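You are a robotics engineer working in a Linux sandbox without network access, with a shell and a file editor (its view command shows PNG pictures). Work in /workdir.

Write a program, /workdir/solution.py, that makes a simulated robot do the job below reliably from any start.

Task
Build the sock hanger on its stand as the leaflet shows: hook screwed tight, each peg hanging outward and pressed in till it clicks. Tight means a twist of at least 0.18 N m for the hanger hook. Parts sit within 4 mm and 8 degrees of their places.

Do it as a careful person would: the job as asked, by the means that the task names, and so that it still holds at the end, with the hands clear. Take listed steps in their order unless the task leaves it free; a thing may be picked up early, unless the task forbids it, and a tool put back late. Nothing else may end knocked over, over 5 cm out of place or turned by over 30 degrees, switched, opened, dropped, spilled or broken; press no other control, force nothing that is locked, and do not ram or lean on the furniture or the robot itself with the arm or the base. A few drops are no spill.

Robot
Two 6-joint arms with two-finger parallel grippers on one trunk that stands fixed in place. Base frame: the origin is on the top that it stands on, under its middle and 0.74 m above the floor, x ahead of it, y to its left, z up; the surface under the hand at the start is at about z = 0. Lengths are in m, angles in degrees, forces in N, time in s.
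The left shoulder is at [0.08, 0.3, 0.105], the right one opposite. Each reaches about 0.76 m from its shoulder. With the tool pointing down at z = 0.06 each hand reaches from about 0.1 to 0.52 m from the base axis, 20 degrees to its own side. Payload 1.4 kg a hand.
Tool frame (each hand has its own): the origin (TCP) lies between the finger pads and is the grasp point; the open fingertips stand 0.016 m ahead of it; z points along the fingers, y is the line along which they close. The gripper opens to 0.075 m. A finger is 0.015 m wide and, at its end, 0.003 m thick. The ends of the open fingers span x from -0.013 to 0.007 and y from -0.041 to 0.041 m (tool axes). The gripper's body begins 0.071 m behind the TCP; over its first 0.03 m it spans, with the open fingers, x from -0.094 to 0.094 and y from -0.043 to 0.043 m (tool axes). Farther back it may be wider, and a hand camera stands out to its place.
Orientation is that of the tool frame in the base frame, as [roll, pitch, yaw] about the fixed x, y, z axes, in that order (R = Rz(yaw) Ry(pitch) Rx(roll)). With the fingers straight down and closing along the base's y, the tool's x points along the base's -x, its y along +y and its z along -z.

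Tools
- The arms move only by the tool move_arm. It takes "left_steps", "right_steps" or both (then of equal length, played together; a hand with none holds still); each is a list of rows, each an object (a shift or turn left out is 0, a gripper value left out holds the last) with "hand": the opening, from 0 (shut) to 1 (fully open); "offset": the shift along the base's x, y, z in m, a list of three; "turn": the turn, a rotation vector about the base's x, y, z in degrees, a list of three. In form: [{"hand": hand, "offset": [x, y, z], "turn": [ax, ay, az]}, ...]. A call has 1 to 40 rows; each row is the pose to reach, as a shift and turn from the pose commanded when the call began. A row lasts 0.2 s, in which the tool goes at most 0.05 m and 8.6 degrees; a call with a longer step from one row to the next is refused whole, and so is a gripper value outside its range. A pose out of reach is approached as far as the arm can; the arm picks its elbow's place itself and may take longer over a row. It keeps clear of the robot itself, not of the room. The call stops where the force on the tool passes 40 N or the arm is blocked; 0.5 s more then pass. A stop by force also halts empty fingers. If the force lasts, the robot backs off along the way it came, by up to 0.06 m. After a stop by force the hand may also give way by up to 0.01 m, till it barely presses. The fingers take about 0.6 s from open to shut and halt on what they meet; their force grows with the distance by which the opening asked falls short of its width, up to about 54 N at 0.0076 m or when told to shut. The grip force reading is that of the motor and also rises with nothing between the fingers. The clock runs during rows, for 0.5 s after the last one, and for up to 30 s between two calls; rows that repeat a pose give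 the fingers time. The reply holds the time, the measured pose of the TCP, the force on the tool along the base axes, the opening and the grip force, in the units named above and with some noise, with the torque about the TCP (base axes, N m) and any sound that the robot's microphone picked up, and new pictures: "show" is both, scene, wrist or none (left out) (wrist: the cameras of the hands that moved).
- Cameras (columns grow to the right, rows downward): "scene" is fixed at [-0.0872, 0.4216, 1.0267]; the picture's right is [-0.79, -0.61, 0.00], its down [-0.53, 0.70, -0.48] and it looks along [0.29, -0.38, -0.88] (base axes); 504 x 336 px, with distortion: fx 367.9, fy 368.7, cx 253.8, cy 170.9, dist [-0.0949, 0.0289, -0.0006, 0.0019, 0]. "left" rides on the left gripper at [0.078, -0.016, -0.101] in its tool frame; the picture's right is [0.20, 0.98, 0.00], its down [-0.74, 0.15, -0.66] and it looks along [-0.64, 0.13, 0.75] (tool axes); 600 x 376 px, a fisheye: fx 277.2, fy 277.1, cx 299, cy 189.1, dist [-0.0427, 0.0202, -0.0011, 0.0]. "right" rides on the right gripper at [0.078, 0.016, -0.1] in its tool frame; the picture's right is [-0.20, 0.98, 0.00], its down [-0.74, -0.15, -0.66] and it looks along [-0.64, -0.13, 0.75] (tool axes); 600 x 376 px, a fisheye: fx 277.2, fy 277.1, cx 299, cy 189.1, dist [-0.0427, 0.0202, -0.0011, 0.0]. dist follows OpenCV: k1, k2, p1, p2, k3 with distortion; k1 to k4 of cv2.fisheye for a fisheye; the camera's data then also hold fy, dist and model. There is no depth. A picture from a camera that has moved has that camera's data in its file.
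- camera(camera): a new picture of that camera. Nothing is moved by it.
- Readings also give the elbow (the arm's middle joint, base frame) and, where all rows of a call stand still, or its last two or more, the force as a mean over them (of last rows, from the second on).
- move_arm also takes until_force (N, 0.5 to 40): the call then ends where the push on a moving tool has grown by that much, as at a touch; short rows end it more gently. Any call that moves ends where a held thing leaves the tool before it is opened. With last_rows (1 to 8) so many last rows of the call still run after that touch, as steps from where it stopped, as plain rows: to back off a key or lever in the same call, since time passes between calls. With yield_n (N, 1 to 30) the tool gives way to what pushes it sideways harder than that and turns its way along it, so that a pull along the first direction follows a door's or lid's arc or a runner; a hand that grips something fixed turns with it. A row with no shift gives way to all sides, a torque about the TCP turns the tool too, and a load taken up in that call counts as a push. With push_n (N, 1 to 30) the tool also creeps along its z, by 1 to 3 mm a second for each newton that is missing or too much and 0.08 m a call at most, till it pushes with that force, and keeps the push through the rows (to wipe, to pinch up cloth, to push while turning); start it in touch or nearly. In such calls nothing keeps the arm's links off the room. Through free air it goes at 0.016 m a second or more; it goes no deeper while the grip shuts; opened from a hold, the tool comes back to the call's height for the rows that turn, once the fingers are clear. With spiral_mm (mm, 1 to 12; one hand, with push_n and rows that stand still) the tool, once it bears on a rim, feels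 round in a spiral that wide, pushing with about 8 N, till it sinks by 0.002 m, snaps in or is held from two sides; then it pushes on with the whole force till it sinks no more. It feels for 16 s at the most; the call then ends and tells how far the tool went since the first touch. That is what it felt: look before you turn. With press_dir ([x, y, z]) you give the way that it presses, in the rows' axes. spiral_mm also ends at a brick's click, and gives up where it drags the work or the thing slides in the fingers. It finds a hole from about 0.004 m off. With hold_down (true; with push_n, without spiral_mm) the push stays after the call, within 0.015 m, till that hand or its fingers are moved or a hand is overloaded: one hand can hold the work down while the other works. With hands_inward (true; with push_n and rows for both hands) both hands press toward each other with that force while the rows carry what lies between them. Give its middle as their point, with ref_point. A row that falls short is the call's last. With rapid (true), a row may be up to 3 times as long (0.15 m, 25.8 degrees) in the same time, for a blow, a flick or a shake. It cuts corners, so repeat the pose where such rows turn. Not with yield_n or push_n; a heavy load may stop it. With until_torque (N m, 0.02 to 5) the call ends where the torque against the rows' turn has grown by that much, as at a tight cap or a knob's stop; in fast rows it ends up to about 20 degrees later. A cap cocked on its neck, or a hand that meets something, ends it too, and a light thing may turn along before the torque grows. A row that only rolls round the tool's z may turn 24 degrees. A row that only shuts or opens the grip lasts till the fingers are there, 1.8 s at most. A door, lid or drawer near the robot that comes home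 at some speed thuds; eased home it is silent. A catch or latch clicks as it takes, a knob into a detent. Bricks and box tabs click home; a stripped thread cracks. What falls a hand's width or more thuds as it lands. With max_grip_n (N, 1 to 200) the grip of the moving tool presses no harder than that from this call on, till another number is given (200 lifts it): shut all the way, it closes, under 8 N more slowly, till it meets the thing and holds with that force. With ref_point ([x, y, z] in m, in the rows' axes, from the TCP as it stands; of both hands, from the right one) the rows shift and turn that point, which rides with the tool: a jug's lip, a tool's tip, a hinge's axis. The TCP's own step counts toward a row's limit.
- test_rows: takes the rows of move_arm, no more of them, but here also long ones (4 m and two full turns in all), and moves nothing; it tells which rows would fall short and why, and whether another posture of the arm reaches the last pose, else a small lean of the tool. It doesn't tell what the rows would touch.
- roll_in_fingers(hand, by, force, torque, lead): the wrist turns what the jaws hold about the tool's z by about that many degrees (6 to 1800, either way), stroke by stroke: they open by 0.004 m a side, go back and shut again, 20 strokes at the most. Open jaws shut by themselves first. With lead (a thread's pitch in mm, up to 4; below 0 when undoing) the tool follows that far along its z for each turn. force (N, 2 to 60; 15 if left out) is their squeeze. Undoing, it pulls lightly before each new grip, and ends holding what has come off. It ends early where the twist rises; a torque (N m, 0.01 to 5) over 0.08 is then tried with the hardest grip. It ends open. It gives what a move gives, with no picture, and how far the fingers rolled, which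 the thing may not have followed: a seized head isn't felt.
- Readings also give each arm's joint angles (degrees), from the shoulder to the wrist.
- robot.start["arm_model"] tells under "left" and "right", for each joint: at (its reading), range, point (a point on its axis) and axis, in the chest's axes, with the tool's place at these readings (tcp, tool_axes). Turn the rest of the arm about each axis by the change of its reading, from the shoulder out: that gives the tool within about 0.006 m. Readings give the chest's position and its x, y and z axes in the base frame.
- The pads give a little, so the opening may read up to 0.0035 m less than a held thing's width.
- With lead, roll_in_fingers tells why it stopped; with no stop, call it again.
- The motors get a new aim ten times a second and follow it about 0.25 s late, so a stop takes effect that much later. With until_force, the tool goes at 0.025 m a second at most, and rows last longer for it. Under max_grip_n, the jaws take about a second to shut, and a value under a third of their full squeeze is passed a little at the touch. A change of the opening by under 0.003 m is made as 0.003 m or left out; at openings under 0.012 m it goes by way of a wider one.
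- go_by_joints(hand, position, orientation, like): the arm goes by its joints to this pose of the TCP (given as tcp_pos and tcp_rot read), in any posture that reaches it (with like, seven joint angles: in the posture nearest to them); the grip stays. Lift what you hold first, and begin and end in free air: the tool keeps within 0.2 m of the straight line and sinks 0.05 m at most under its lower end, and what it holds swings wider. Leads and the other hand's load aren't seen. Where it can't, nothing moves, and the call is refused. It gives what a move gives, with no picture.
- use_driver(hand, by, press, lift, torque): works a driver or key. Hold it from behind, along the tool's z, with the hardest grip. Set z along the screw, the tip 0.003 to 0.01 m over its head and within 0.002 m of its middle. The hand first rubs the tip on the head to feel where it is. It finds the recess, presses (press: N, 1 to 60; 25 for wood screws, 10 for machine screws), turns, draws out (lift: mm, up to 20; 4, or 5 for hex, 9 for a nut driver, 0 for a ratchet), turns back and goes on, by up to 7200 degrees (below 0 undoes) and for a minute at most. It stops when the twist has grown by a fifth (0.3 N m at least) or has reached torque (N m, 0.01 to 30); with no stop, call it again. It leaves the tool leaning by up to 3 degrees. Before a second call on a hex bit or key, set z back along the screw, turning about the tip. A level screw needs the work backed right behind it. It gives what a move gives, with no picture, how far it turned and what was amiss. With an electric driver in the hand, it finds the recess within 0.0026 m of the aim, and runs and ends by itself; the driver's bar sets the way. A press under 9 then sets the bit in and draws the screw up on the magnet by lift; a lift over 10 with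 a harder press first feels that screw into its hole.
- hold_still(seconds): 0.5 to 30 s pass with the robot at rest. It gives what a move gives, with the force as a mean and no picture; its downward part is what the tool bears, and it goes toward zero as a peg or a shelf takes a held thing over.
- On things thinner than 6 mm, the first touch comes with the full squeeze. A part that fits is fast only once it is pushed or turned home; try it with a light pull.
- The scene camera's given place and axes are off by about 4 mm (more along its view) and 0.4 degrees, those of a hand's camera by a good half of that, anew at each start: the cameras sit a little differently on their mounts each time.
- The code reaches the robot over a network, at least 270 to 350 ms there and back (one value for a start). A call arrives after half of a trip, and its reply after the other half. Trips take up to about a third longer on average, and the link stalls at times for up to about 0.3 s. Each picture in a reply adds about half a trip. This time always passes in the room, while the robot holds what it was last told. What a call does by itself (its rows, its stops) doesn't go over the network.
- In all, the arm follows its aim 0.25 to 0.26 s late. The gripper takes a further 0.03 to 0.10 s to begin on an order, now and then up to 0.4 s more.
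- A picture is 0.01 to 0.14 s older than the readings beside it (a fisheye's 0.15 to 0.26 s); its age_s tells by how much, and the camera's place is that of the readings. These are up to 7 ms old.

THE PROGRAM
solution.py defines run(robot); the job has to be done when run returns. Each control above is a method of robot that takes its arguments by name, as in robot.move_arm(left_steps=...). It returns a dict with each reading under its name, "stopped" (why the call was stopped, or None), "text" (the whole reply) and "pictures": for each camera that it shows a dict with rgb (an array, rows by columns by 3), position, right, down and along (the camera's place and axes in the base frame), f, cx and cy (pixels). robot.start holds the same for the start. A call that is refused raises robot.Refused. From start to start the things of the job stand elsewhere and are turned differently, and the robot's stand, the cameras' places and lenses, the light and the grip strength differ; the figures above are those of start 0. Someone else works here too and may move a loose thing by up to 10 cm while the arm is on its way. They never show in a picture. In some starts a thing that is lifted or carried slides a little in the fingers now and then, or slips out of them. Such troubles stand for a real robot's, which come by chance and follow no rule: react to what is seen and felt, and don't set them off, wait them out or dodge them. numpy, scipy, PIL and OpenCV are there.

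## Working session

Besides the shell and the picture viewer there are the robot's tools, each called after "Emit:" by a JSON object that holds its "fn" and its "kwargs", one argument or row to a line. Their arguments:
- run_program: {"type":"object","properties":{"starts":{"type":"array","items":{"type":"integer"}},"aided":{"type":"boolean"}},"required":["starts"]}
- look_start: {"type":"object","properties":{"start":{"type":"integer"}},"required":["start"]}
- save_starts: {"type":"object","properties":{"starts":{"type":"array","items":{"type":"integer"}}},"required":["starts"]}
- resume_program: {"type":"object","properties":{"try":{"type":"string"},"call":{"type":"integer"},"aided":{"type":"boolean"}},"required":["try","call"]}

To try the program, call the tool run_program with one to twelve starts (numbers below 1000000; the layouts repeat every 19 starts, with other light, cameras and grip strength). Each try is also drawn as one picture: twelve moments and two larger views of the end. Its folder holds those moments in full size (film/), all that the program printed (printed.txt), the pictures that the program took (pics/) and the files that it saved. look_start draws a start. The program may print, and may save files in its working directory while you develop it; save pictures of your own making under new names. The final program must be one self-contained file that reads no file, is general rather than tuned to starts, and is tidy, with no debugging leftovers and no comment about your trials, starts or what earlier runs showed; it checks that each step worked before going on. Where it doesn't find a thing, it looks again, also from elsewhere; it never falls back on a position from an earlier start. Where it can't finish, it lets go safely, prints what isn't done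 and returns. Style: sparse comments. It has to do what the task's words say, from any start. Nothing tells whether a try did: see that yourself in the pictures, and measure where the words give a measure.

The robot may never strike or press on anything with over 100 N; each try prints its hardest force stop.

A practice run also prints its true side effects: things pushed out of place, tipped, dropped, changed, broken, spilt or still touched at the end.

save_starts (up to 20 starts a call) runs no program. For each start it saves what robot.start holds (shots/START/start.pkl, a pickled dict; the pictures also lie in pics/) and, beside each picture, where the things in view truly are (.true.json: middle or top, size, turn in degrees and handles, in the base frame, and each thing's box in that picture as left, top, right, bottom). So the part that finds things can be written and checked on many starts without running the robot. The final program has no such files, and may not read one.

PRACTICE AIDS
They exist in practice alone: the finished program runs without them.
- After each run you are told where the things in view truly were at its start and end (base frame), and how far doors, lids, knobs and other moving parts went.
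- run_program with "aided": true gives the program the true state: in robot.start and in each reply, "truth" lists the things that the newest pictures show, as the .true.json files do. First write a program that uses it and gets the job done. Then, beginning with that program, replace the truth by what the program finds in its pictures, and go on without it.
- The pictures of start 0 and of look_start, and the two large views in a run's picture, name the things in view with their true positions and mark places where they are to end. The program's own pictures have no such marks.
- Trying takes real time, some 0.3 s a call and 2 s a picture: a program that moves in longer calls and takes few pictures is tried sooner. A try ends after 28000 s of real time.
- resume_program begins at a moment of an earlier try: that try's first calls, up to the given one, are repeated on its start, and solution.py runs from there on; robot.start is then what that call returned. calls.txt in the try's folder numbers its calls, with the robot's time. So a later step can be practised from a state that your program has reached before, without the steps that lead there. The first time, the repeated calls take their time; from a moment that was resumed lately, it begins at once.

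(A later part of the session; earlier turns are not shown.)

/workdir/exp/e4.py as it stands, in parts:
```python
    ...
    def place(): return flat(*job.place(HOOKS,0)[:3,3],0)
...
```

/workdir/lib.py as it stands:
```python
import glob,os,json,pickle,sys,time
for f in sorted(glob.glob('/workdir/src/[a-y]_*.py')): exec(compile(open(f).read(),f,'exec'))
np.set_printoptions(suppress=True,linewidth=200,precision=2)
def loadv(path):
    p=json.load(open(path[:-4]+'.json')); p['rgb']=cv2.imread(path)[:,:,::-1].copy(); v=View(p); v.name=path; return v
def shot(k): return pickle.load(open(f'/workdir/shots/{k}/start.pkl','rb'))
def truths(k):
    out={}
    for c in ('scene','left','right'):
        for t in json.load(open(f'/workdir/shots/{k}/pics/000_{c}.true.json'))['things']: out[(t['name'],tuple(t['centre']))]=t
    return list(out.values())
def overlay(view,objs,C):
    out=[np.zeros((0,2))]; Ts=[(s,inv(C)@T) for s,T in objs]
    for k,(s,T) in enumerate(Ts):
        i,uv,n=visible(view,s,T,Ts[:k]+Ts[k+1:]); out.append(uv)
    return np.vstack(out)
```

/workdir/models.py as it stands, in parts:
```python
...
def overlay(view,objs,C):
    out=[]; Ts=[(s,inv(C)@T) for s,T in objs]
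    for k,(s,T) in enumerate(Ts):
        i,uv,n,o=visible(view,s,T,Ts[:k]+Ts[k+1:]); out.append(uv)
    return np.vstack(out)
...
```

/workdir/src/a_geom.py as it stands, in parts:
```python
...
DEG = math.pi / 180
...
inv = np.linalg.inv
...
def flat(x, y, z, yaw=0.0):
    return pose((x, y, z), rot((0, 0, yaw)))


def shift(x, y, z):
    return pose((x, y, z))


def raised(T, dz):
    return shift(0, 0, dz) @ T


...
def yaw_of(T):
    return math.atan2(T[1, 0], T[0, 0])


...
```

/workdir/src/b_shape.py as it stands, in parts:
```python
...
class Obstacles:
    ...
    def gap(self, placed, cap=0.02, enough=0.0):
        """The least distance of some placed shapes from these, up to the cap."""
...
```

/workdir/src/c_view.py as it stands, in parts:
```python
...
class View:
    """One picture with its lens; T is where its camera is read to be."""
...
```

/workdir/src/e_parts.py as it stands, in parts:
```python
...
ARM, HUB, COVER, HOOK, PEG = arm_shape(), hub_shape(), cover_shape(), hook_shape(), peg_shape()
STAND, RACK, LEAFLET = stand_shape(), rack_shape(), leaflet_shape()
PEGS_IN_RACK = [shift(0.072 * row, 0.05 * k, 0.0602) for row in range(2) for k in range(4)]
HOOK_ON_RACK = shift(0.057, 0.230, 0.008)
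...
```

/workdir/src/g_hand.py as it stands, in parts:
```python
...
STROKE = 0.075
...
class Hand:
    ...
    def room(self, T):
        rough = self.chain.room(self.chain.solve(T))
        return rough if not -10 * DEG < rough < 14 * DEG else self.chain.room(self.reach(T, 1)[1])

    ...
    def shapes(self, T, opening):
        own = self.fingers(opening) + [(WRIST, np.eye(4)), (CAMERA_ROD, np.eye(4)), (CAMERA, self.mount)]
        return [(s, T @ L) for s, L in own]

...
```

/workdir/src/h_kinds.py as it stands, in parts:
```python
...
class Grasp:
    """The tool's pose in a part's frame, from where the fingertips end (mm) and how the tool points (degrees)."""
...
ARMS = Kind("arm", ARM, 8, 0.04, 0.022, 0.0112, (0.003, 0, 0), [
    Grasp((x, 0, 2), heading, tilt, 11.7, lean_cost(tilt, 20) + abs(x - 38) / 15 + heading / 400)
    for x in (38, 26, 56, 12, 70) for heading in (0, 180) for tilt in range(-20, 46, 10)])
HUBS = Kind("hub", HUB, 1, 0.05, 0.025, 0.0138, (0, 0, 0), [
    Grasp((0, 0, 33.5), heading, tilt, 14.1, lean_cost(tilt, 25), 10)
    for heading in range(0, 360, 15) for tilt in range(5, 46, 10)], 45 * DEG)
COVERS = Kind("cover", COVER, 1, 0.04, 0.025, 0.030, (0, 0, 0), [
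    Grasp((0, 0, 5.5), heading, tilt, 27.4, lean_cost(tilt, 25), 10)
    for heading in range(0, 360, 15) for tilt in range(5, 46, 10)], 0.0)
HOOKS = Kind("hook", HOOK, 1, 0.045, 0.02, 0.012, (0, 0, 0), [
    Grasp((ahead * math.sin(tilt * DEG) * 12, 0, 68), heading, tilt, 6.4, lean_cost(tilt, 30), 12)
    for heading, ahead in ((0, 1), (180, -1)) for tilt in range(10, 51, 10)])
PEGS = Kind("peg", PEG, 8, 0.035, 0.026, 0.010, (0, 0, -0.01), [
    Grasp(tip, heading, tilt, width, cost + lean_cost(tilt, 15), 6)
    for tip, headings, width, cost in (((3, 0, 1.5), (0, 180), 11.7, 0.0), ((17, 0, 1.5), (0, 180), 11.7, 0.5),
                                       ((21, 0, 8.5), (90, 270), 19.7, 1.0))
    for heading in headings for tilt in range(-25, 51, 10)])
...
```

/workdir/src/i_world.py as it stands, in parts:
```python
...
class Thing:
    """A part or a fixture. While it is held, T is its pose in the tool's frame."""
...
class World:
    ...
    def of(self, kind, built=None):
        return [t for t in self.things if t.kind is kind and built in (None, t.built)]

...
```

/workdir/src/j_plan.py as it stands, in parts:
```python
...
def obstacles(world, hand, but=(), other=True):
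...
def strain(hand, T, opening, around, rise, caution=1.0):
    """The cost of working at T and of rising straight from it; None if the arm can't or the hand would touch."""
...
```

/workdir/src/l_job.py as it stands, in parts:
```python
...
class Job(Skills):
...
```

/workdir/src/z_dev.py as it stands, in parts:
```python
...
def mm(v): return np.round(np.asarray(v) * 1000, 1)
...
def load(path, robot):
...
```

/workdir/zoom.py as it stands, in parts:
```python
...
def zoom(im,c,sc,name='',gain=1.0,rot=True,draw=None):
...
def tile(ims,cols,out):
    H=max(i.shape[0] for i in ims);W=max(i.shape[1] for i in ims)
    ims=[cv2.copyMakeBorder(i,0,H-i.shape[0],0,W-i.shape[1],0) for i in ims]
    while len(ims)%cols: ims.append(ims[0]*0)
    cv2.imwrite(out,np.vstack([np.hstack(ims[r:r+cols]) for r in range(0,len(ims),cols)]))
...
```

View /workdir/start0/pics/000_scene.png

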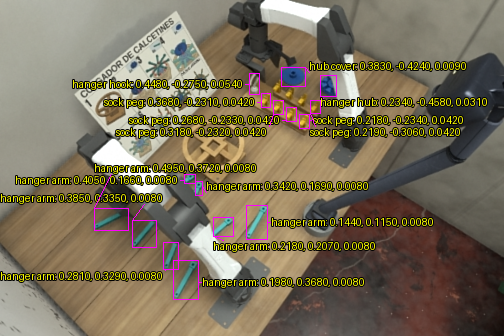

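```bash
cd /workdir && ls v | head -80; ls runs/012_start0 runs/012_start0/film; tail -30 runs/012_start0/calls.txt; cat shots/0/pics/000_scene.true.json | head -60
```

```text
a.png
b.png
c.png
runs/012_start0:
calls.txt
ck_0066.pkl
ck_0070.pkl
ck_0074.pkl
ck_0086.pkl
ck_0098.pkl
ck_0110.pkl
ck_0123.pkl
ck_0135.pkl
ck_0147.pkl
ck_0160.pkl
ck_0173.pkl
film
film.png
ov
pics
printed.txt
solution.py

runs/012_start0/film:
00_71s.png
01_89s.png
02_102s.png
03_123s.png
04_153s.png
05_171s.png
06_204s.png
07_227s.png
08_266s.png
09_311s.png
10_347s.png
11_394s.png
145 336.9 s move_arm
146 338.7 s move_arm
147 339.0 s camera
148 343.2 s move_arm
149 344.6 s move_arm
150 345.6 s move_arm
151 346.6 s move_arm
152 352.4 s move_arm
153 354.3 s move_arm
154 356.1 s move_arm
155 358.0 s move_arm
156 359.8 s move_arm
157 361.6 s move_arm
158 363.8 s move_arm
159 365.8 s move_arm
160 366.1 s camera
161 370.4 s move_arm
162 371.8 s move_arm
163 372.8 s move_arm
164 373.8 s move_arm
165 376.4 s move_arm
166 378.3 s move_arm
167 380.1 s move_arm
168 381.9 s move_arm
169 383.7 s move_arm
170 385.5 s move_arm
171 387.8 s move_arm
172 389.5 s move_arm
173 389.8 s camera
174 394.1 s move_arm
{"time_s": 0.0, "things": [{"name": "hanger hub", "centre": [0.234, -0.458, 0.031], "size": [0.088, 0.088, 0.062], "yaw": -65.0, "tilt": 0, "foot_top_z": [0.0, 0.062], "box": [320, 75, 336, 96]}, {"name": "hub cover", "centre": [0.383, -0.424, 0.009], "size": [0.087, 0.087, 0.018], "yaw": -115.0, "tilt": 0, "foot_top_z": [0.0, 0.019], "box": [281, 67, 305, 86]}, {"name": "hanger arm", "centre": [0.144, 0.115, 0.008], "size": [0.107, 0.018, 0.015], "yaw": -81.0, "tilt": 0, "foot_top_z": [0.0, 0.015], "box": [246, 205, 267, 239]}, {"name": "hanger arm", "centre": [0.218, 0.207, 0.008], "size": [0.107, 0.018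, 0.015], "yaw": -100.0, "tilt": 0, "foot_top_z": [0.0, 0.015], "box": [213, 217, 233, 236]}, {"name": "hanger arm", "centre": [0.342, 0.169, 0.008], "size": [0.107, 0.018, 0.015], "yaw": -70.0, "tilt": 0, "foot_top_z": [0.0, 0.015], "box": [195, 181, 202, 195]}, {"name": "hanger arm", "centre": [0.405, 0.166, 0.008], "size": [0.107, 0.018, 0.015], "yaw": -101.0, "tilt": 0, "foot_top_z": [0.0, 0.015], "box": [184, 174, 195, 183]}, {"name": "hanger arm", "centre": [0.198, 0.368, 0.008], "size": [0.107, 0.018, 0.015], "yaw": -78.0, "tilt": 0, "foot_top_z": [0.0, 0.015], "box": [173, 260, 198, 299]}, {"name": "hanger arm", "centre": [0.281, 0.329, 0.008], "size": [0.107, 0.018, 0.015], "yaw": -69.0, "tilt": 0, "foot_top_z": [0.0, 0.015], "box": [163, 242, 178, 269]}, {"name": "hanger arm", "centre": [0.385, 0.335, 0.008], "size": [0.107, 0.018, 0.015], "yaw": -87.0, "tilt": 0, "foot_top_z": [0.0, 0.015], "box": [132, 220, 156, 247]}, {"name": "hanger arm", "centre": [0.495, 0.372, 0.008], "size": [0.107, 0.018, 0.015], "yaw": -112.0, "tilt": 0, "foot_top_z": [0.0, 0.015], "box": [94, 208, 128, 230]}, {"name": "hanger hook", "centre": [0.448, -0.275, 0.054], "size": [0.057, 0.025, 0.091], "yaw": -89.0, "tilt": 0, "foot_top_z": [0.008, 0.099], "box": [249, 73, 259, 94]}, {"name": "sock peg", "centre": [0.218, -0.234, 0.042], "size": [0.038, 0.012, 0.068], "yaw": -89.0, "tilt": 0, "foot_top_z": [0.008, 0.076], "box": [299, 114, 309, 128]}, {"name": "sock peg", "centre": [0.268, -0.233, 0.042], "size": [0.038, 0.012, 0.068], "yaw": -89.0, "tilt": 0, "foot_top_z": [0.008, 0.076], "box": [286, 107, 296, 121]}, {"name": "sock peg", "centre": [0.318, -0.232, 0.042], "size": [0.038, 0.012, 0.068], "yaw": -89.0, "tilt": 0, "foot_top_z": [0.008, 0.076], "box": [273, 100, 283, 114]}, {"name":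 "sock peg", "centre": [0.368, -0.231, 0.042], "size": [0.038, 0.012, 0.068], "yaw": -89.0, "tilt": 0, "foot_top_z": [0.008, 0.076], "box": [261, 93, 270, 107]}, {"name": "sock peg", "centre": [0.219, -0.306, 0.042], "size": [0.038, 0.012, 0.068], "yaw": -89.0, "tilt": 0, "foot_top_z": [0.008, 0.076], "box": [310, 100, 320, 113]}]}
```

```bash
cd /workdir && cat mont.py zoom.py; ls runs/002_start0/pics | head -50; ls runs/003_start0/pics | head -60
```

```text
import sys,cv2,numpy as np,os
# usage: mont.py out cols scale rot files...
out,cols,sc,rot=sys.argv[1],int(sys.argv[2]),float(sys.argv[3]),int(sys.argv[4])
ims=[]
for f in sys.argv[5:]:
    crop=None
    if '@' in f: f,c=f.split('@'); crop=list(map(int,c.split(',')))
    im=cv2.imread(f)
    if crop: im=im[crop[1]:crop[3],crop[0]:crop[2]]
    if rot and 'scene' not in f: im=im[::-1,::-1]
    im=cv2.resize(im,None,fx=sc,fy=sc,interpolation=cv2.INTER_CUBIC if sc>=1 else cv2.INTER_AREA)
    cv2.putText(im,os.path.basename(f)[:-4],(4,14),0,0.5,(0,255,255),1); ims.append(im)
H=max(i.shape[0] for i in ims);W=max(i.shape[1] for i in ims)
ims=[cv2.copyMakeBorder(i,0,H-i.shape[0],0,W-i.shape[1],0) for i in ims]
while len(ims)%cols: ims.append(ims[0]*0)
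cv2.imwrite(out,np.vstack([np.hstack(ims[r:r+cols]) for r in range(0,len(ims),cols)]))
import sys,cv2,numpy as np,os
# zoom.py out cols scale file@x0,y0,x1,y1 ...   (picture turned upright; ticks in raw pixel coordinates)
def zoom(im,c,sc,name='',gain=1.0,rot=True,draw=None):
    x0,y0,x1,y1=c
    z=cv2.resize(np.clip(im[y0:y1,x0:x1]*gain,0,255).astype(np.uint8),None,fx=sc,fy=sc,interpolation=cv2.INTER_CUBIC)
    if draw is not None:
        for pts,col in draw:
            for u,v in pts:
                if np.isfinite(u+v): cv2.circle(z,(int(((u-x0+.5)*sc-.5)*16),int(((v-y0+.5)*sc-.5)*16)),12,col,-1,cv2.LINE_AA,4)
    if rot: z=z[::-1,::-1].copy()
    H,W=z.shape[:2]
    for x in range((x0+19)//20*20,x1,20):
        u=int((x-x0+.5)*sc); u=W-1-u if rot else u
        cv2.line(z,(u,0),(u,6),(0,255,255)); cv2.putText(z,str(x),(u-12,18),0,0.35,(0,255,255))
    for y in range((y0+19)//20*20,y1,20):
        v=int((y-y0+.5)*sc); v=H-1-v if rot else v
        cv2.line(z,(0,v),(6,v),(0,255,255)); cv2.putText(z,str(y),(8,v+4),0,0.35,(0,255,255))
    cv2.putText(z,name,(40,H-6),0,0.45,(255,255,255))
    return z
def tile(ims,cols,out):
    H=max(i.shape[0] for i in ims);W=max(i.shape[1] for i in ims)
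    ims=[cv2.copyMakeBorder(i,0,H-i.shape[0],0,W-i.shape[1],0) for i in ims]
    while len(ims)%cols: ims.append(ims[0]*0)
    cv2.imwrite(out,np.vstack([np.hstack(ims[r:r+cols]) for r in range(0,len(ims),cols)]))
if __name__=='__main__':
    ims=[]
    for f in sys.argv[4:]:
        f,c=f.split('@'); c=list(map(int,c.split(',')))
        ims.append(zoom(cv2.imread(f),c,float(sys.argv[3]),os.path.basename(f)[:-4],1.3))
    tile(ims,int(sys.argv[2]),sys.argv[1])
000_left.json
000_left.png
000_right.json
000_right.png
000_scene.json
000_scene.png
002_left.json
002_left.png
003_left.json
003_left.png
005_left.json
005_left.png
006_left.json
006_left.png
007_left.json
007_left.png
008_left.json
008_left.png
010_left.json
010_left.png
011_left.json
011_left.png
012_left.json
012_left.png
014_left.json
014_left.png
014_scene.json
014_scene.png
015_left.json
015_left.png
017_right.json
017_right.png
019_right.json
019_right.png
020_right.json
020_right.png
023_right.json
023_right.png
024_right.json
024_right.png
025_right.json
025_right.png
025_scene.json
025_scene.png
000_left.json
000_left.png
000_right.json
000_right.png
000_scene.json
000_scene.png
002_left.json
002_left.png
003_left.json
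003_left.png
005_left.json
005_left.png
006_left.json
006_left.png
007_left.json
007_left.png
009_left.json
009_left.png
010_left.json
010_left.png
011_left.json
011_left.png
013_left.json
013_left.png
014_left.json
014_left.png
016_left.json
016_left.png
020_left.json
020_left.png
021_left.json
021_left.png
025_left.json
025_left.png
026_left.json
026_left.png
029_left.json
029_left.png
032_left.json
032_left.png
034_left.json
034_left.png
035_left.json
035_left.png
039_right.json
039_right.png
041_right.json
041_right.png
042_right.json
042_right.png
043_right.json
043_right.png
045_right.json
045_right.png
046_right.json
046_right.png
049_right.json
049_right.png
051_right.json
051_right.png
```

View /workdir/runs/012_start0/film.png

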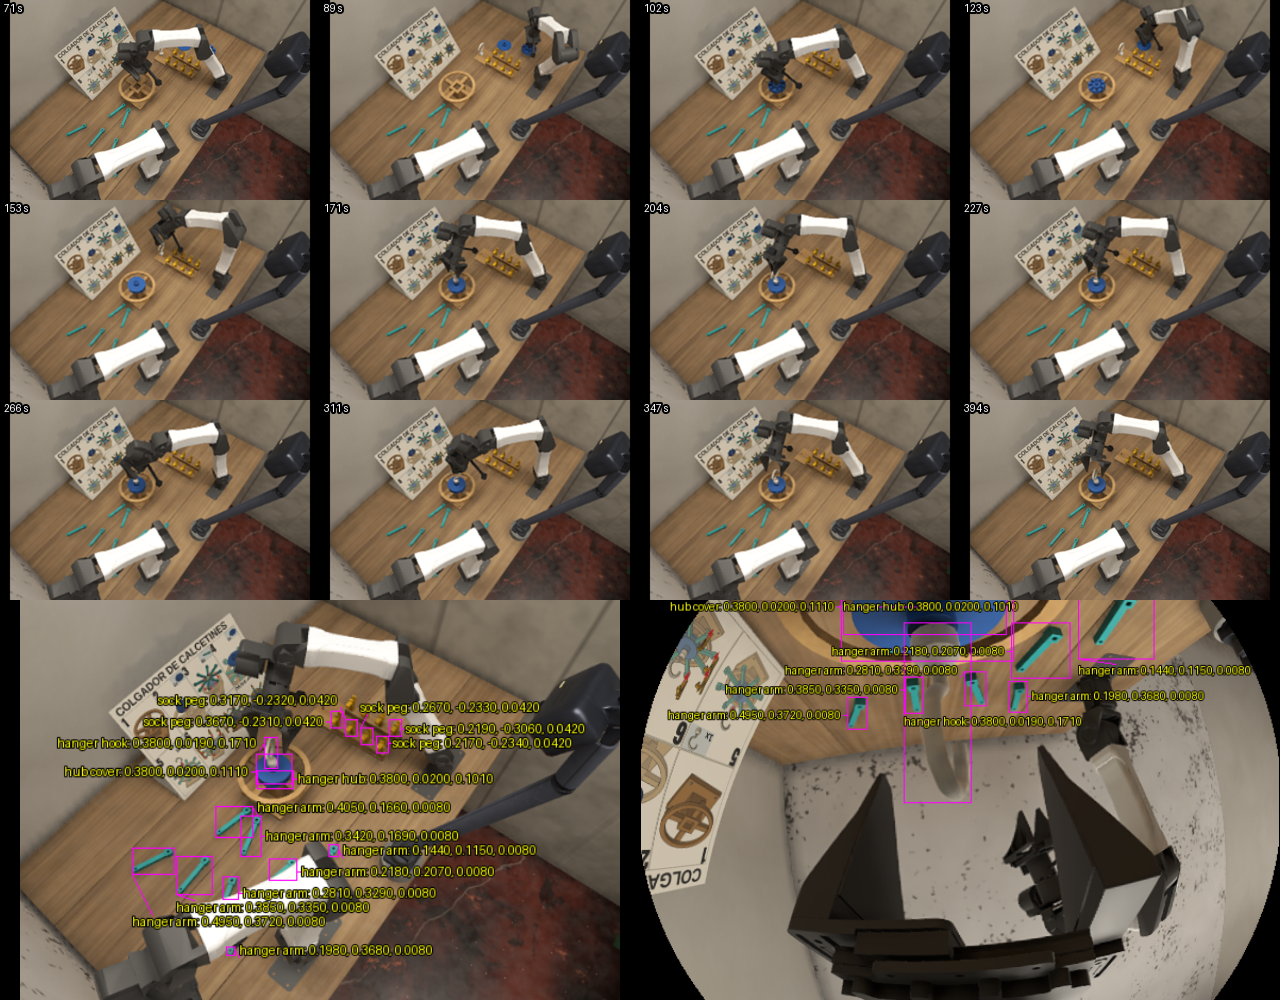

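```bash
cd /workdir && python3 mont.py v/a.png 4 0.6 1 runs/002_start0/pics/0{02,03,05,06,07,08,10,11,12,14,15}_left.png
```

```text
(no output)
```

View /workdir/v/a.png

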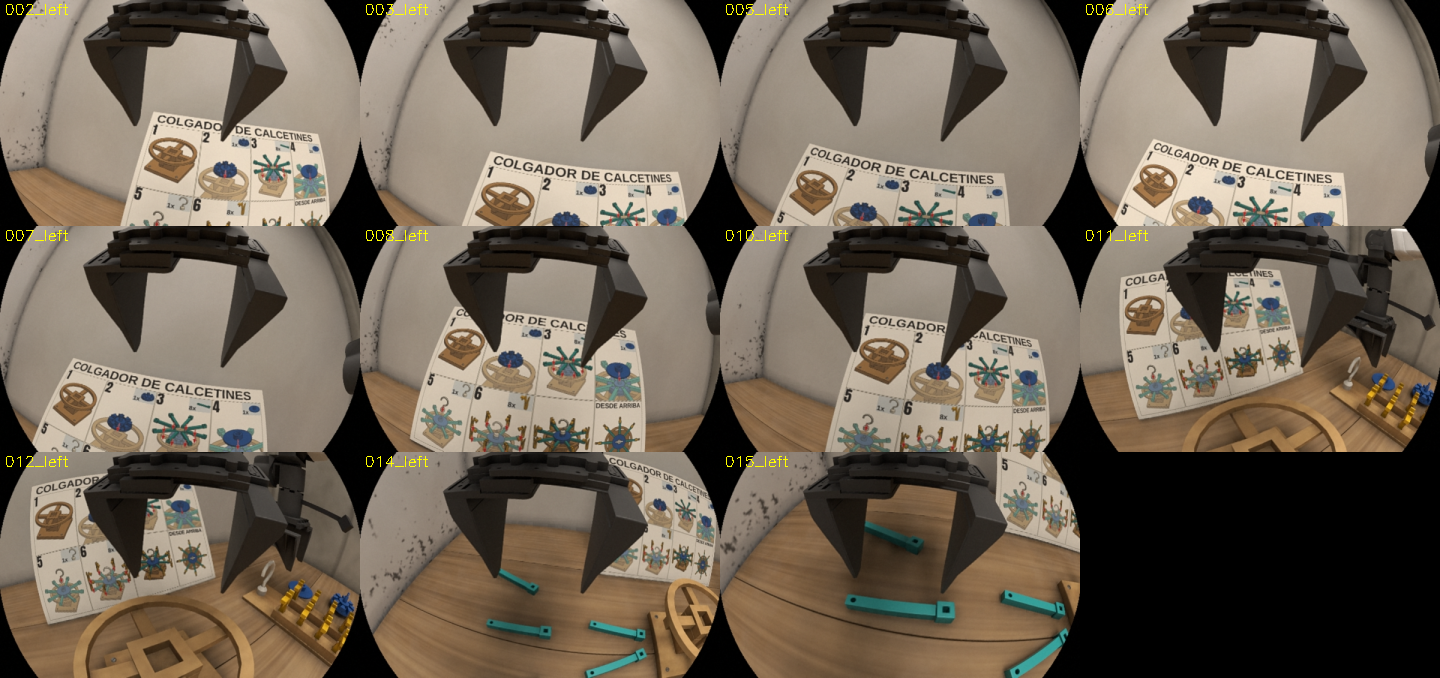

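```bash
cd /workdir && cat t15.py; cat t16.py | head -40; cat t17.py | head -40; python3 - <<'E'
from lib import *
for k in range(19):
    T=truths(k); names={}
    for t in T: names.setdefault(t['name'],[]).append(t)
    s=''
    for n in names:
        if n in('hanger arm',): continue
        t=names[n][0]
        if n=='sock peg':
            P=np.array([t['centre'] for t in names[n]]); s+=' pegs x %.2f..%.2f y %.2f..%.2f yaw %d'%(P[:,0].min(),P[:,0].max(),P[:,1].min(),P[:,1].max(),t['yaw'])
        else: s+=' %s (%.2f,%.2f) %d'%(n.split()[-1],*t['centre'][:2],t['yaw'])
    print(k,s)
E
```

```text
from lib import *
class R: pass
FIX=pickle.load(open('fix.pkl','rb'))
def setup(k):
    r=R(); r.start=shot(k); H=[Hand(r,h) for h in HANDS]; w=World(H); w.stand,w.leaflet=FIX[k]
    for t in truths(k):
        T=flat(*t['centre'][:2],0,t['yaw']*DEG)
        if t['name']=='hanger arm': w.things.append(Thing(ARMS,T@shift(-.0458,0,0)))
        if t['name']=='hanger hub': w.things.append(Thing(HUBS,T))
        if t['name']=='hub cover': w.things.append(Thing(COVERS,T))
        if t['name']=='hanger hook': w.rack=raised(T,.008)@inv(HOOK_ON_RACK)
    w.things += [Thing(PEGS, w.rack @ L) for L in PEGS_IN_RACK] + [Thing(HOOKS, w.rack @ HOOK_ON_RACK)]
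    return w
def table(w,th,poses,rise):
    out=np.full((len(poses),2,len(th.kind.grasps)),np.inf)
    for a,h in enumerate(w.hands):
        ar=obstacles(w,h,[th],False)
        for i,P in enumerate(poses):
            if norm(P[:2,3]-h.chain.base[:2])>.72: continue
            for j,g in enumerate(th.kind.grasps):
                c=strain(h,P@g.T,g.open,ar,rise)
                if c is not None: out[i,a,j]=c
    return out
def best(w,kind,goals,r1,r2):
    ths=w.of(kind); pl=table(w,ths[0],goals,r2); gc=np.array([g.cost for g in kind.grasps])
    pk=np.concatenate([table(w,t,[t.T],r1) for t in ths])
    tot=(pk[:,None]+pl[None]+gc).reshape(len(ths),len(goals),-1); C=np.minimum(tot.min(2),99)
    i,j=linear_sum_assignment(C)
    s=[]
    for a,b in sorted(zip(i,j),key=lambda x:x[1]):
        m=tot[a,b].argmin(); g=kind.grasps[m%len(gc)]
        s.append('%s%.0f/%d/%d:%.1f'%('LR'[m//len(gc)],g.name[0][0],g.name[1] if kind in(ARMS,PEGS,HOOKS) else 0,g.name[2],C[a,b]) if C[a,b]<99 else 'NONE(pick %d place %d)'%(np.isfinite(pk[a]).sum(),np.isfinite(pl[b]).sum()))
    print('  ',kind.name,' '.join(s),flush=True)
    for a,b in zip(i,j): ths[a].T=goals[b]; ths[a].built=True
if __name__=='__main__':
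  for k in map(int,sys.argv[1:]):
    t=time.time(); w=setup(k); S=w.stand; print(k,S[:2,3],(w.leaflet[:2,3]-S[:2,3])*1000,yaw_of(w.rack)/DEG)
    best(w,HUBS,[S@flat(0,0,.07,a*90*DEG) for a in range(4)],.03,.025)
    best(w,ARMS,[S@flat(0,0,.09,a*45*DEG)@shift(.03,0,0) for a in range(8)],.03,.018)
    best(w,COVERS,[S@flat(0,0,.102,a*45*DEG) for a in range(8)],.03,.038)
    best(w,HOOKS,[S@flat(0,0,.12,a*30*DEG) for a in range(12)],.03,.02)
    best(w,PEGS,[S@flat(0,0,.1045,a*45*DEG)@shift(.1205,0,0) for a in range(8)],.028,.016)
    print('  ',round(time.time()-t))
import pickle,numpy as np,cv2
DEG=np.pi/180
im=np.full((900,1500,3),255,np.uint8)
np.set_printoptions(suppress=True,linewidth=200,precision=2)
for s in range(3):
    o=pickle.load(open(f'runs/006_start{s}/id.pkl','rb'))
    C=np.array([r[2] for r in o])/DEG; Q=np.array([r[3] for r in o])/DEG; n=np.array([r[1] for r in o])
    for j in range(6):
        x=C[1:,j]-Q[:-1,j]; y=Q[1:,j]-C[1:,j]
        ox,oy=250+500*(j%3),225+450*(j//3)
        cv2.line(im,(ox-240,oy),(ox+240,oy),(0,0,0)); cv2.line(im,(ox,oy-210),(ox,oy+210),(0,0,0)); cv2.line(im,(ox-60,oy-180),(ox+60,oy+180),(180,180,180))
        for a,b,k in zip(x,y,n[1:]):
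            cv2.circle(im,(int(ox+np.clip(a,-2.3,2.3)*100),int(oy-b*300)),4,[(255,0,0),(0,150,0),(0,0,255)][s],-1 if k==1 else 1)
        # regression
        dc=np.diff(C[:,j]); e=Q[:,j]-C[:,j]
        A=np.c_[np.ones(len(dc)),np.tanh(dc/.3),dc,e[:-1]]; w=np.linalg.lstsq(A,e[1:],rcond=None)[0]
        print(s,j,w,'sd',np.std(e[1:]).round(2),np.std(e[1:]-A@w).round(2))
cv2.imwrite('v/a.png',im)
from lib import *
for s in range(3):
    S=shot(s); ch=Chain(S['arm_model']['right'],np.array(S['chest position']))
    o=pickle.load(open(f'runs/006_start{s}/id.pkl','rb'))
    C=[ch.tool(r[2]) for r in o]; Q=[ch.tool(r[3]) for r in o]
    def d(A,B): return np.r_[(B[:3,3]-A[:3,3])*1000, rotvec(B[:3,:3]@A[:3,:3].T)/DEG]
    E=np.array([d(c,q) for c,q in zip(C,Q)]); print('mean',E.mean(0),'sd',E.std(0))
    if s==0:
      for k in range(1,len(o)): print(k,o[k][0],o[k][1],'cmd',d(C[k-1],C[k]).round(1),'moved',d(Q[k-1],Q[k]).round(1),'err',E[k].round(1))
    J=np.array([r[3]-r[2] for r in o]); print(np.corrcoef(J.T))
0  hub (0.23,-0.46) -65 cover (0.38,-0.42) -115 hook (0.45,-0.28) -89 pegs x 0.22..0.37 y -0.31..-0.23 yaw -89
1  hub (0.28,-0.43) -82 cover (0.46,-0.45) -103 hook (0.50,-0.29) -97 pegs x 0.27..0.43 y -0.29..-0.22 yaw -97
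2  hub (0.20,-0.18) -103 cover (0.43,-0.22) -60 hook (0.45,0.01) -119 pegs x 0.24..0.41 y 0.09..0.16 yaw -119
3  hub (0.23,-0.41) -98 cover (0.40,-0.51) -126 hook (0.59,-0.28) -87 pegs x 0.36..0.51 y -0.32..-0.24 yaw -87
4  hub (0.25,-0.29) -78 cover (0.41,-0.42) -106 hook (0.57,-0.26) -90 pegs x 0.34..0.49 y -0.29..-0.22 yaw -90
5  hub (0.26,-0.50) -110 cover (0.43,-0.46) -109 hook (0.51,-0.29) -98 pegs x 0.28..0.44 y -0.28..-0.21 yaw -98
6  hub (0.21,-0.42) -51 cover (0.34,-0.43) -101 hook (0.51,-0.28) -92 pegs x 0.28..0.44 y -0.30..-0.23 yaw -92
7  hub (0.25,-0.48) -64 cover (0.39,-0.45) -112 hook (0.43,-0.27) -80 pegs x 0.20..0.35 y -0.34..-0.24 yaw -80
8  hub (0.27,-0.45) -53 cover (0.41,-0.42) -79 hook (0.47,-0.24) -83 pegs x 0.23..0.38 y -0.29..-0.20 yaw -83
9  hub (0.26,-0.41) -113 cover (0.42,-0.42) -66 hook (0.42,-0.28) -92 pegs x 0.20..0.35 y -0.30..-0.23 yaw -92
10  hub (0.22,-0.46) -88 cover (0.41,-0.48) -87 hook (0.43,-0.23) -61 pegs x 0.21..0.34 y -0.36..-0.23 yaw -61
11  hub (0.18,-0.42) -99 cover (0.41,-0.49) -95 hook (0.42,-0.29) -97 pegs x 0.19..0.34 y -0.28..-0.21 yaw -97
12  hub (0.26,-0.21) -110 cover (0.41,-0.19) -115 hook (0.44,0.01) -104 pegs x 0.21..0.37 y 0.04..0.11 yaw -104
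13  hub (0.27,-0.23) -92 cover (0.45,-0.18) -114 hook (0.38,-0.01) -120 pegs x 0.17..0.33 y 0.07..0.15 yaw -120
14  hub (0.25,-0.48) -74 cover (0.49,-0.45) -98 hook (0.54,-0.29) -89 pegs x 0.31..0.46 y -0.33..-0.25 yaw -89
15  hub (0.29,-0.44) -113 cover (0.45,-0.44) -108 hook (0.46,-0.29) -98 pegs x 0.22..0.38 y -0.29..-0.22 yaw -98
16  hub (0.21,-0.48) -114 cover (0.53,-0.46) -106 hook (0.42,-0.20) -63 pegs x 0.19..0.33 y -0.33..-0.20 yaw -63
17  hub (0.18,-0.41) -101 cover (0.34,-0.44) -66 hook (0.58,-0.26) -83 pegs x 0.34..0.49 y -0.31..-0.22 yaw -83
18  hub (0.24,-0.44) -116 cover (0.43,-0.48) -54 hook (0.41,-0.30) -101 pegs x 0.18..0.34 y -0.28..-0.21 yaw -101
```

```bash
cd /workdir && cat > sim.py <<'E'
from lib import *
class R: pass
FIX=pickle.load(open('/workdir/fix.pkl','rb'))
def setup(k,upto=None):
    """A Job with the world taken from the truth; kinds in upto are built."""
    r=R(); r.start=shot(k); job=Job(r); w=job.world
    S,L=FIX[k]; w.stand,w.leaflet=Thing(STAND,S),Thing(LEAFLET,L)
    for t in truths(k):
        T=flat(*t['centre'][:2],0,t['yaw']*DEG)
        if t['name']=='hanger arm': w.things.append(Thing(ARM,T@shift(-.0458,0,0),ARMS))
        if t['name']=='hanger hub': w.things.append(Thing(HUB,T,HUBS))
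        if t['name']=='hub cover': w.things.append(Thing(COVER,T,COVERS))
        if t['name']=='hanger hook': w.rack=Thing(RACK,raised(T,.008)@inv(HOOK_ON_RACK))
    w.things += [Thing(PEG, w.rack.T @ L, PEGS) for L in PEGS_IN_RACK] + [Thing(HOOK, w.rack.T @ HOOK_ON_RACK, HOOKS)]
    for kind in upto or ():
        for s,t in enumerate(w.of(kind)[:kind.count]):
            t.T=job.place(kind,s); t.built=True; job.filled[kind,s]=t
    return job
E
cat > t21.py <<'E'
from sim import *
G=[Grasp(tip,h,t,wd,0,6) for tip,hs,wd in (((3,0,1.5),(0,180),11.7),((17,0,1.5),(0,180),11.7),((21,0,8.5),(90,270),19.7)) for h in hs for t in range(-25,76,10)]
def row(ok):
    return '|'.join(''.join(ok[i:i+11]) for i in range(0,66,11))
for k in map(int,sys.argv[1:]):
    job=setup(k,(HUBS,ARMS,COVERS,HOOKS)); w=job.world
    print(k,mm(w.stand.T[:2,3]),round(yaw_of(w.stand.T)/DEG),mm(w.leaflet.T[:2,3]-w.stand.T[:2,3]),'      3/0         3/180       17/0        17/180      90          270')
    hook=w.of(HOOKS)[0]
    for hand in job.hands:
        cnt=np.zeros(66,int)
        for p in w.of(PEGS):
            ar=obstacles(w,hand,[p],False)
            cnt+=[strain(hand,p.T@g.T,g.open,ar,.026) is not None for g in G]
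        print('  %-5s rack    '%hand.name,row([str(c) if c else '.' for c in cnt]))
        ar=obstacles(w,hand,[],False)
        for s in range(8):
            P=job.place(PEGS,s); ok=[strain(hand,P@g.T,g.open,ar,.017) is not None for g in G]
            print('  %-5s slot %3d'%(hand.name,s*45),row(['.' if not o else '#' if c else 'o' for o,c in zip(ok,cnt)]))
E
time python3 t21.py 0 3 2 13
```

```text
Traceback (most recent call last):
  File "/workdir/t21.py", line 7, in <module>
    print(k,mm(w.stand.T[:2,3]),round(yaw_of(w.stand.T)/DEG),mm(w.leaflet.T[:2,3]-w.stand.T[:2,3]),'      3/0         3/180       17/0        17/180      90          270')
            ^^
NameError: name 'mm' is not defined. Did you mean: 'MM'?

real	0m0.919s
user	0m1.013s
sys	0m0.087s
```

```bash
cd /workdir && echo "
def mm(v): return np.round(np.asarray(v)*1000,1)
def six(d): return np.round(np.asarray(d)/UNITS,1)" >> lib.py && time python3 t21.py 0 3 2 13
```

```text
0 [375.9  20.3] 0 [188.6 -29. ]       3/0         3/180       17/0        17/180      90          270
  left  rack     ......2345.|...........|......2245.|...........|...........|...........
  left  slot   0 ...........|...........|...........|...........|...........|........ooo
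  left  slot  45 ...........|...........|...........|...........|...........|....ooooooo
  left  slot  90 oooo.......|...oooooooo|oooo.......|..ooooooooo|...........|...oooooooo
  left  slot 135 ...........|...oooooooo|...........|..ooooooooo|ooooo......|ooooooo....
  left  slot 180 oo.........|...oooooo..|ooo........|..ooooooo..|...oooooooo|...........
  left  slot 225 ...........|...........|...........|...........|....ooooooo|...........
  left  slot 270 ...........|...........|...........|...........|.......oooo|...........
  left  slot 315 ...........|...........|...........|...........|...........|...........
  right rack     8888753....|668888753..|88888641...|688888642..|.488654422.|...........
  right slot   0 ...........|...........|...........|...........|........##o|...........
  right slot  45 ...........|...........|...........|...........|...........|...........
  right slot  90 ...........|...........|...........|...........|...........|........ooo
  right slot 135 ...........|...........|...........|...........|...........|.....oooooo
  right slot 180 ###........|...######..|###........|...######..|...........|...oooooooo
  right slot 225 ...........|...######oo|...........|...######oo|o#####.....|oooooo.....
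  right slot 270 ###........|...######..|###........|...######..|...#######o|...........
  right slot 315 ...........|...........|...........|...........|.....#####.|...........
3 [382.   18.2] 0 [167.6  61.6]       3/0         3/180       17/0        17/180      90          270
  left  rack     .........1.|...........|.........2.|...........|...........|...........
  left  slot   0 ...........|...........|...........|...........|...........|........ooo
  left  slot  45 ...........|...........|...........|...........|...........|....ooooooo
  left  slot  90 oooo.......|...oooooooo|oooo.......|...oooooooo|...........|...oooooooo
  left  slot 135 ...........|...oooooooo|...........|..ooooooooo|ooooo......|ooooooo....
  left  slot 180 oo.........|...ooooooo.|oo.........|..ooooooo..|...oooooooo|...........
  left  slot 225 ...........|...........|...........|...........|....ooooooo|...........
  left  slot 270 ...........|...........|...........|...........|.......oooo|...........
  left  slot 315 ...........|...........|...........|...........|...........|...........
  right rack     66666533...|366666531..|566666431..|66666532...|..26888666.|...........
  right slot   0 ...........|...........|...........|...........|........##o|...........
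  right slot  45 ...........|...........|...........|...........|...........|...........
  right slot  90 ...........|...........|...........|...........|...........|........ooo
  right slot 135 ...........|...........|...........|...........|...........|.....oooooo
  right slot 180 ###........|...######o.|###........|...#####o..|...........|...oooooooo
  right slot 225 ...........|...######oo|...........|...#####ooo|oo####.....|oooooo.....
  right slot 270 ###........|...######..|###........|...#####o..|...#######o|...........
  right slot 315 ...........|...........|...........|...........|.....#####o|...........
2 [384.8 263.4] 0 [182.4 -39.5]       3/0         3/180       17/0        17/180      90          270
  left  rack     678655.....|..66753....|678875.....|..67743....|..48887554.|...........
  left  slot   0 ...........|...........|...........|...........|...........|...........
  left  slot  45 ...........|...........|...........|...........|o..........|....ooooooo
  left  slot  90 ..##.......|..##.......|..##.......|.o##.......|...........|...oooooooo
  left  slot 135 ###........|...####ooo.|####.......|..#####ooo.|...........|..ooooooooo
  left  slot 180 ...........|...###.....|...........|..####.....|.o####.....|oooo.......
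  left  slot 225 ###........|...####oo..|####.......|..#####o...|..########o|...........
  left  slot 270 ...#.......|..##.......|...#.......|.o#........|...######..|...........
  left  slot 315 ...........|...........|...........|...........|.....####..|oo.........
  right rack     ...........|....478888.|...........|...3488888.|11233221...|334311.....
  right slot   0 ...........|...........|...........|...........|...........|...........
  right slot  45 ...........|...........|...........|...........|...........|...........
  right slot  90 ...........|...........|...........|...........|...........|...........
  right slot 135 ...........|...........|...........|...........|...........|..........o
  right slot 180 ...........|...........|...........|...........|...........|.......oo..
  right slot 225 ...........|......####o|...........|.....#####o|...........|...........
  right slot 270 ...........|......###..|...........|......###..|.......#oo.|...........
  right slot 315 ...........|...........|...........|...........|........o..|...........
13 [373.6 262.9] 0 [162.7  20.6]       3/0         3/180       17/0        17/180      90          270
  left  rack     6888871111.|148763.....|5788881111.|458752.....|.268888665.|...........
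  left  slot   0 ...........|...........|...........|...........|...........|...........
  left  slot  45 ...........|...........|...........|...........|o..........|....ooooooo
  left  slot  90 ..##.......|..###......|..##.......|.###.......|...........|...oooooooo
  left  slot 135 ###........|...###oooo.|####.......|..####oooo.|...........|..ooooooooo
  left  slot 180 ...........|...###.....|...........|..####.....|..####.....|oooo.......
  left  slot 225 ###........|...###ooo..|####.......|..####oo...|..########o|...........
  left  slot 270 ...#.......|..##.......|...#.......|.##........|...######..|...........
  left  slot 315 ...........|...........|...........|...........|.....#####.|oo.........
  right rack     ...........|...4888888.|...........|...4888877.|4544432....|43444441...
  right slot   0 ...........|...........|...........|...........|...........|...........
  right slot  45 ...........|...........|...........|...........|...........|...........
  right slot  90 ...........|...........|...........|...........|...........|...........
  right slot 135 ...........|...........|...........|...........|...........|..........o
  right slot 180 ...........|...........|...........|...........|...........|.......#o..
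  right slot 225 ...........|......###..|...........|.....####..|...........|.........o.
  right slot 270 ...........|......####o|...........|......####o|.......oo..|...........
  right slot 315 ...........|...........|...........|...........|.......oo..|...........
real	0m10.570s
user	0m10.660s
sys	0m0.071s
```

```bash
cd /workdir && cat > t22.py <<'E'
from sim import *
for k in map(int,sys.argv[1:]):
    job=setup(k,(HUBS,ARMS,COVERS,HOOKS)); w=job.world; hook=w.of(HOOKS)[0]
    print(k,mm(w.stand.T[:2,3]),mm(w.leaflet.T[:2,3]-w.stand.T[:2,3]))
    for hand in job.hands:
        ar=obstacles(w,hand,[hook],False); P=flat(*hook.T[:3,3]); az=math.atan2(*(P[:2,3]-hand.chain.base[:2])[::-1])/DEG
        out=''
        for tilt in (25,30,35,40,45,50,60,70):
            for g in (Grasp((math.sin(tilt*DEG)*12,0,68),0,tilt,8),Grasp((8,0,55),0,tilt,54.5)):
                ok=[h for h in range(-130,131,4) if hand.room(raised(P,.008)@flat(0,0,0,(h+az)*DEG)@g.T)>3*DEG and ar.gap(hand.shapes(P@flat(0,0,0,(h+az)*DEG)@g.T,STROKE))>.008]
                out+=' %d:%d..%d'%(tilt,ok[0],ok[-1])+('' if len(ok)==(ok[-1]-ok[0])//4+1 else '!') if ok else ' -'
        print('  ',hand.name[0],'%3d'%az,out)
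E
python3 t22.py 0 1 2 3 5 7 10 12 13 16 17; python3 - <<'E'
import pickle,numpy as np
from lib import *
F=pickle.load(open('/workdir/fix.pkl','rb'))
for k in range(19): print(k,mm(F[k][0][:2,3]),round(yaw_of(F[k][0])/DEG),mm(F[k][1][:2,3]-F[k][0][:2,3]),round(yaw_of(F[k][1])/DEG))
E
```

```text
0 [375.9  20.3] [188.6 -29. ]
   l -41  25:-38..38 25:-46..46 30:-50..50 30:-54..54 35:-54..54 35:-62..62 40:-62..62 40:-62..62 45:-62..62 45:-66..66 50:-66..66 50:-66..66 60:-66..66 60:-70..70 70:-66..66 70:-70..70
   r  45  25:-18..18 25:-30..30 30:-42..42 30:-46..46 35:-50..50 35:-54..54 40:-58..58 40:-58..58 45:-62..62 45:-62..62 50:-62..62 50:-66..66 60:-66..66 60:-66..66 70:-66..66 70:-70..70
1 [389.9  79.7] [131.4  55. ]
   l -33  25:-46..46 25:-54..54 30:-54..54 30:-58..58 35:-58..58 35:-62..62 40:-62..62 40:-66..66 45:-66..66 45:-66..66 50:-66..66 50:-70..70 60:-66..66 60:-70..70 70:-66..66 70:-66..66
   r  49  - - - - 35:-26..26 35:-34..34 40:-42..42 40:-46..46 45:-50..50 45:-54..54 50:-54..54 50:-58..58 60:-62..62 60:-62..62 70:-66..66 70:-66..66
2 [384.8 263.4] [182.4 -39.5]
   l  -6  25:-58..58 25:-62..62 30:-62..62 30:-66..66 35:-62..62 35:-66..66 40:-66..66 40:-70..70 45:-66..66 45:-70..70 50:-66..66 50:-70..70 60:-66..66 60:-66..66 70:-62..62 70:-66..66
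   r  60  - - - - - - - - - - - - 60:-2..2 60:-18..18 70:-34..34 70:-38..38
3 [382.   18.2] [167.6  61.6]
   l -41  25:-34..34 25:-42..42 30:-46..46 30:-54..54 35:-54..54 35:-58..58 40:-58..58 40:-62..62 45:-62..62 45:-66..66 50:-66..66 50:-66..66 60:-66..66 60:-70..70 70:-66..66 70:-70..70
   r  44  25:-14..14 25:-30..30 30:-38..38 30:-46..46 35:-50..50 35:-54..54 40:-54..54 40:-58..58 45:-58..58 45:-62..62 50:-62..62 50:-66..66 60:-66..66 60:-66..66 70:-66..66 70:-70..70
5 [389.8  20.6] [133.   80.3]
   l -40  25:-34..34 25:-42..42 30:-46..46 30:-54..54 35:-54..54 35:-58..58 40:-58..58 40:-62..62 45:-62..62 45:-66..66 50:-66..66 50:-66..66 60:-66..66 60:-70..70 70:-66..66 70:-70..70
   r  44  - 25:-22..22 30:-38..38 30:-42..42 35:-46..46 35:-54..54 40:-54..54 40:-58..58 45:-58..58 45:-62..62 50:-62..62 50:-66..66 60:-66..66 60:-66..66 70:-66..66 70:-70..70
7 [395.8  17.2] [124.5  23.6]
   l -40  25:-30..30 25:-38..38 30:-46..46 30:-50..50 35:-54..54 35:-58..58 40:-58..58 40:-62..62 45:-62..62 45:-62..62 50:-62..62 50:-66..66 60:-66..66 60:-66..66 70:-66..66 70:-70..70
   r  43  - 25:-22..22 30:-34..34 30:-42..42 35:-46..46 35:-50..50 40:-54..54 40:-58..58 45:-58..58 45:-62..62 50:-62..62 50:-62..62 60:-66..66 60:-66..66 70:-66..66 70:-70..70
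10 [389.5  13.9] [ 131.4 -111.7]
   l -40  25:-30..30 25:-38..38 30:-46..46 30:-50..50 35:-54..54 35:-58..58 40:-58..58 40:-62..62 45:-62..62 45:-66..66 50:-62..62 50:-66..66 60:-66..66 60:-66..66 70:-66..66 70:-70..70
   r  43  25:-14..14 25:-26..26 30:-38..38 30:-46..46 35:-50..50 35:-54..54 40:-54..54 40:-58..58 45:-58..58 45:-62..62 50:-62..62 50:-66..66 60:-66..66 60:-66..66 70:-66..66 70:-70..70
12 [380.7 280.1] [156.   86.1]
   l  -3  25:-58..58 25:-62..62 30:-62..62 30:-66..66 35:-62..62 35:-66..66 40:-66..66 40:-70..70 45:-66..66 45:-70..70 50:-66..66 50:-66..66 60:-66..66 60:-66..66 70:-62..62 70:-66..62
   r  61  - - - - - - - - - - - - - - 70:-30..30 70:-34..34
13 [373.6 262.9] [162.7  20.6]
   l  -6  25:-58..58 25:-66..66 30:-62..62 30:-66..66 35:-62..62 35:-66..66 40:-66..66 40:-70..70 45:-66..66 45:-70..70 50:-66..66 50:-66..66 60:-66..66 60:-66..66 70:-62..62 70:-62..62
   r  60  - - - - - - - - - - - - 60:-14..14 60:-22..22 70:-38..38 70:-42..42
16 [381.6  19.9] [156.5  21.5]
   l -41  25:-34..34 25:-42..42 30:-50..50 30:-54..54 35:-54..54 35:-58..58 40:-58..58 40:-62..62 45:-62..62 45:-66..66 50:-66..66 50:-66..66 60:-66..66 60:-70..70 70:-66..66 70:-70..70
   r  44  25:-14..14 25:-30..30 30:-38..38 30:-46..46 35:-50..50 35:-54..54 40:-54..54 40:-58..58 45:-58..58 45:-62..62 50:-62..62 50:-66..66 60:-66..66 60:-66..66 70:-66..66 70:-70..70
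17 [380.   71.1] [173.7  42. ]
   l -35  25:-46..46 25:-54..54 30:-54..54 30:-58..58 35:-58..58 35:-62..62 40:-62..62 40:-66..66 45:-66..66 45:-66..66 50:-66..66 50:-70..70 60:-66..66 60:-70..70 70:-66..66 70:-66..66
   r  49  - - 30:-2..2 30:-22..22 35:-34..34 35:-42..42 40:-46..46 40:-50..50 45:-54..54 45:-58..58 50:-58..58 50:-62..62 60:-62..62 60:-66..66 70:-66..66 70:-66..66
0 [375.9  20.3] 0 [188.6 -29. ] 1
1 [389.9  79.7] 0 [131.4  55. ] -3
2 [384.8 263.4] 0 [182.4 -39.5] -2
3 [382.   18.2] 0 [167.6  61.6] -3
4 [381.5  61.1] 0 [172.6  63.4] 3
5 [389.8  20.6] 0 [133.   80.3] -7
6 [379.1  65.4] -1 [174.3  43.3] -6
7 [395.8  17.2] 0 [124.5  23.6] -2
8 [378.7  72.1] 0 [154.1  48.8] -4
9 [376.4  69.5] 0 [111.7 -43. ] 1
10 [389.5  13.9] 0 [ 131.4 -111.7] 1
11 [384.1  19.5] 0 [147.8 -42.6] -6
12 [380.7 280.1] 0 [156.   86.1] 12
13 [373.6 262.9] 0 [162.7  20.6] -9
14 [379.6  21.9] 0 [142.2  63.3] -12
15 [387.   80.2] 0 [151.1  84.6] -5
16 [381.6  19.9] -1 [156.5  21.5] 3
17 [380.   71.1] 0 [173.7  42. ] -5
18 [377.7  21.1] 0 [113.1  40.5] 2
```

```bash
cd /workdir && cat > t23.py <<'E'
from sim import *
from zoom import *
ims=[]
for k in (9,18,7):
    job=setup(k,(HUBS,ARMS,COVERS,HOOKS,PEGS)); w=job.world
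    for cam,c,sc in (('scene',(40,0,280,200),2.2),):
        v=View(job.robot.start['pictures'][cam])
        uv=overlay(v,[(t.shape,t.T) for t in (w.stand,w.leaflet)],v.T)
        ims.append(zoom(v.rgb[:,:,::-1],c,sc,'%d'%k,1.2,False,[(uv,(0,0,255))]))
for k in (9,18,7):
    job=setup(k); w=job.world
    v=View(job.robot.start['pictures']['left'])
    uv=overlay(v,[(t.shape,t.T) for t in (w.stand,w.leaflet)],v.T)
    ims.append(zoom(v.rgb[:,:,::-1],(0,0,300,250),1.76,'%d'%k,1.2,True,[(uv,(0,0,255))]))
tile(ims,3,'v/a.png')
E
python3 t23.py
```

```text
(no output)
```

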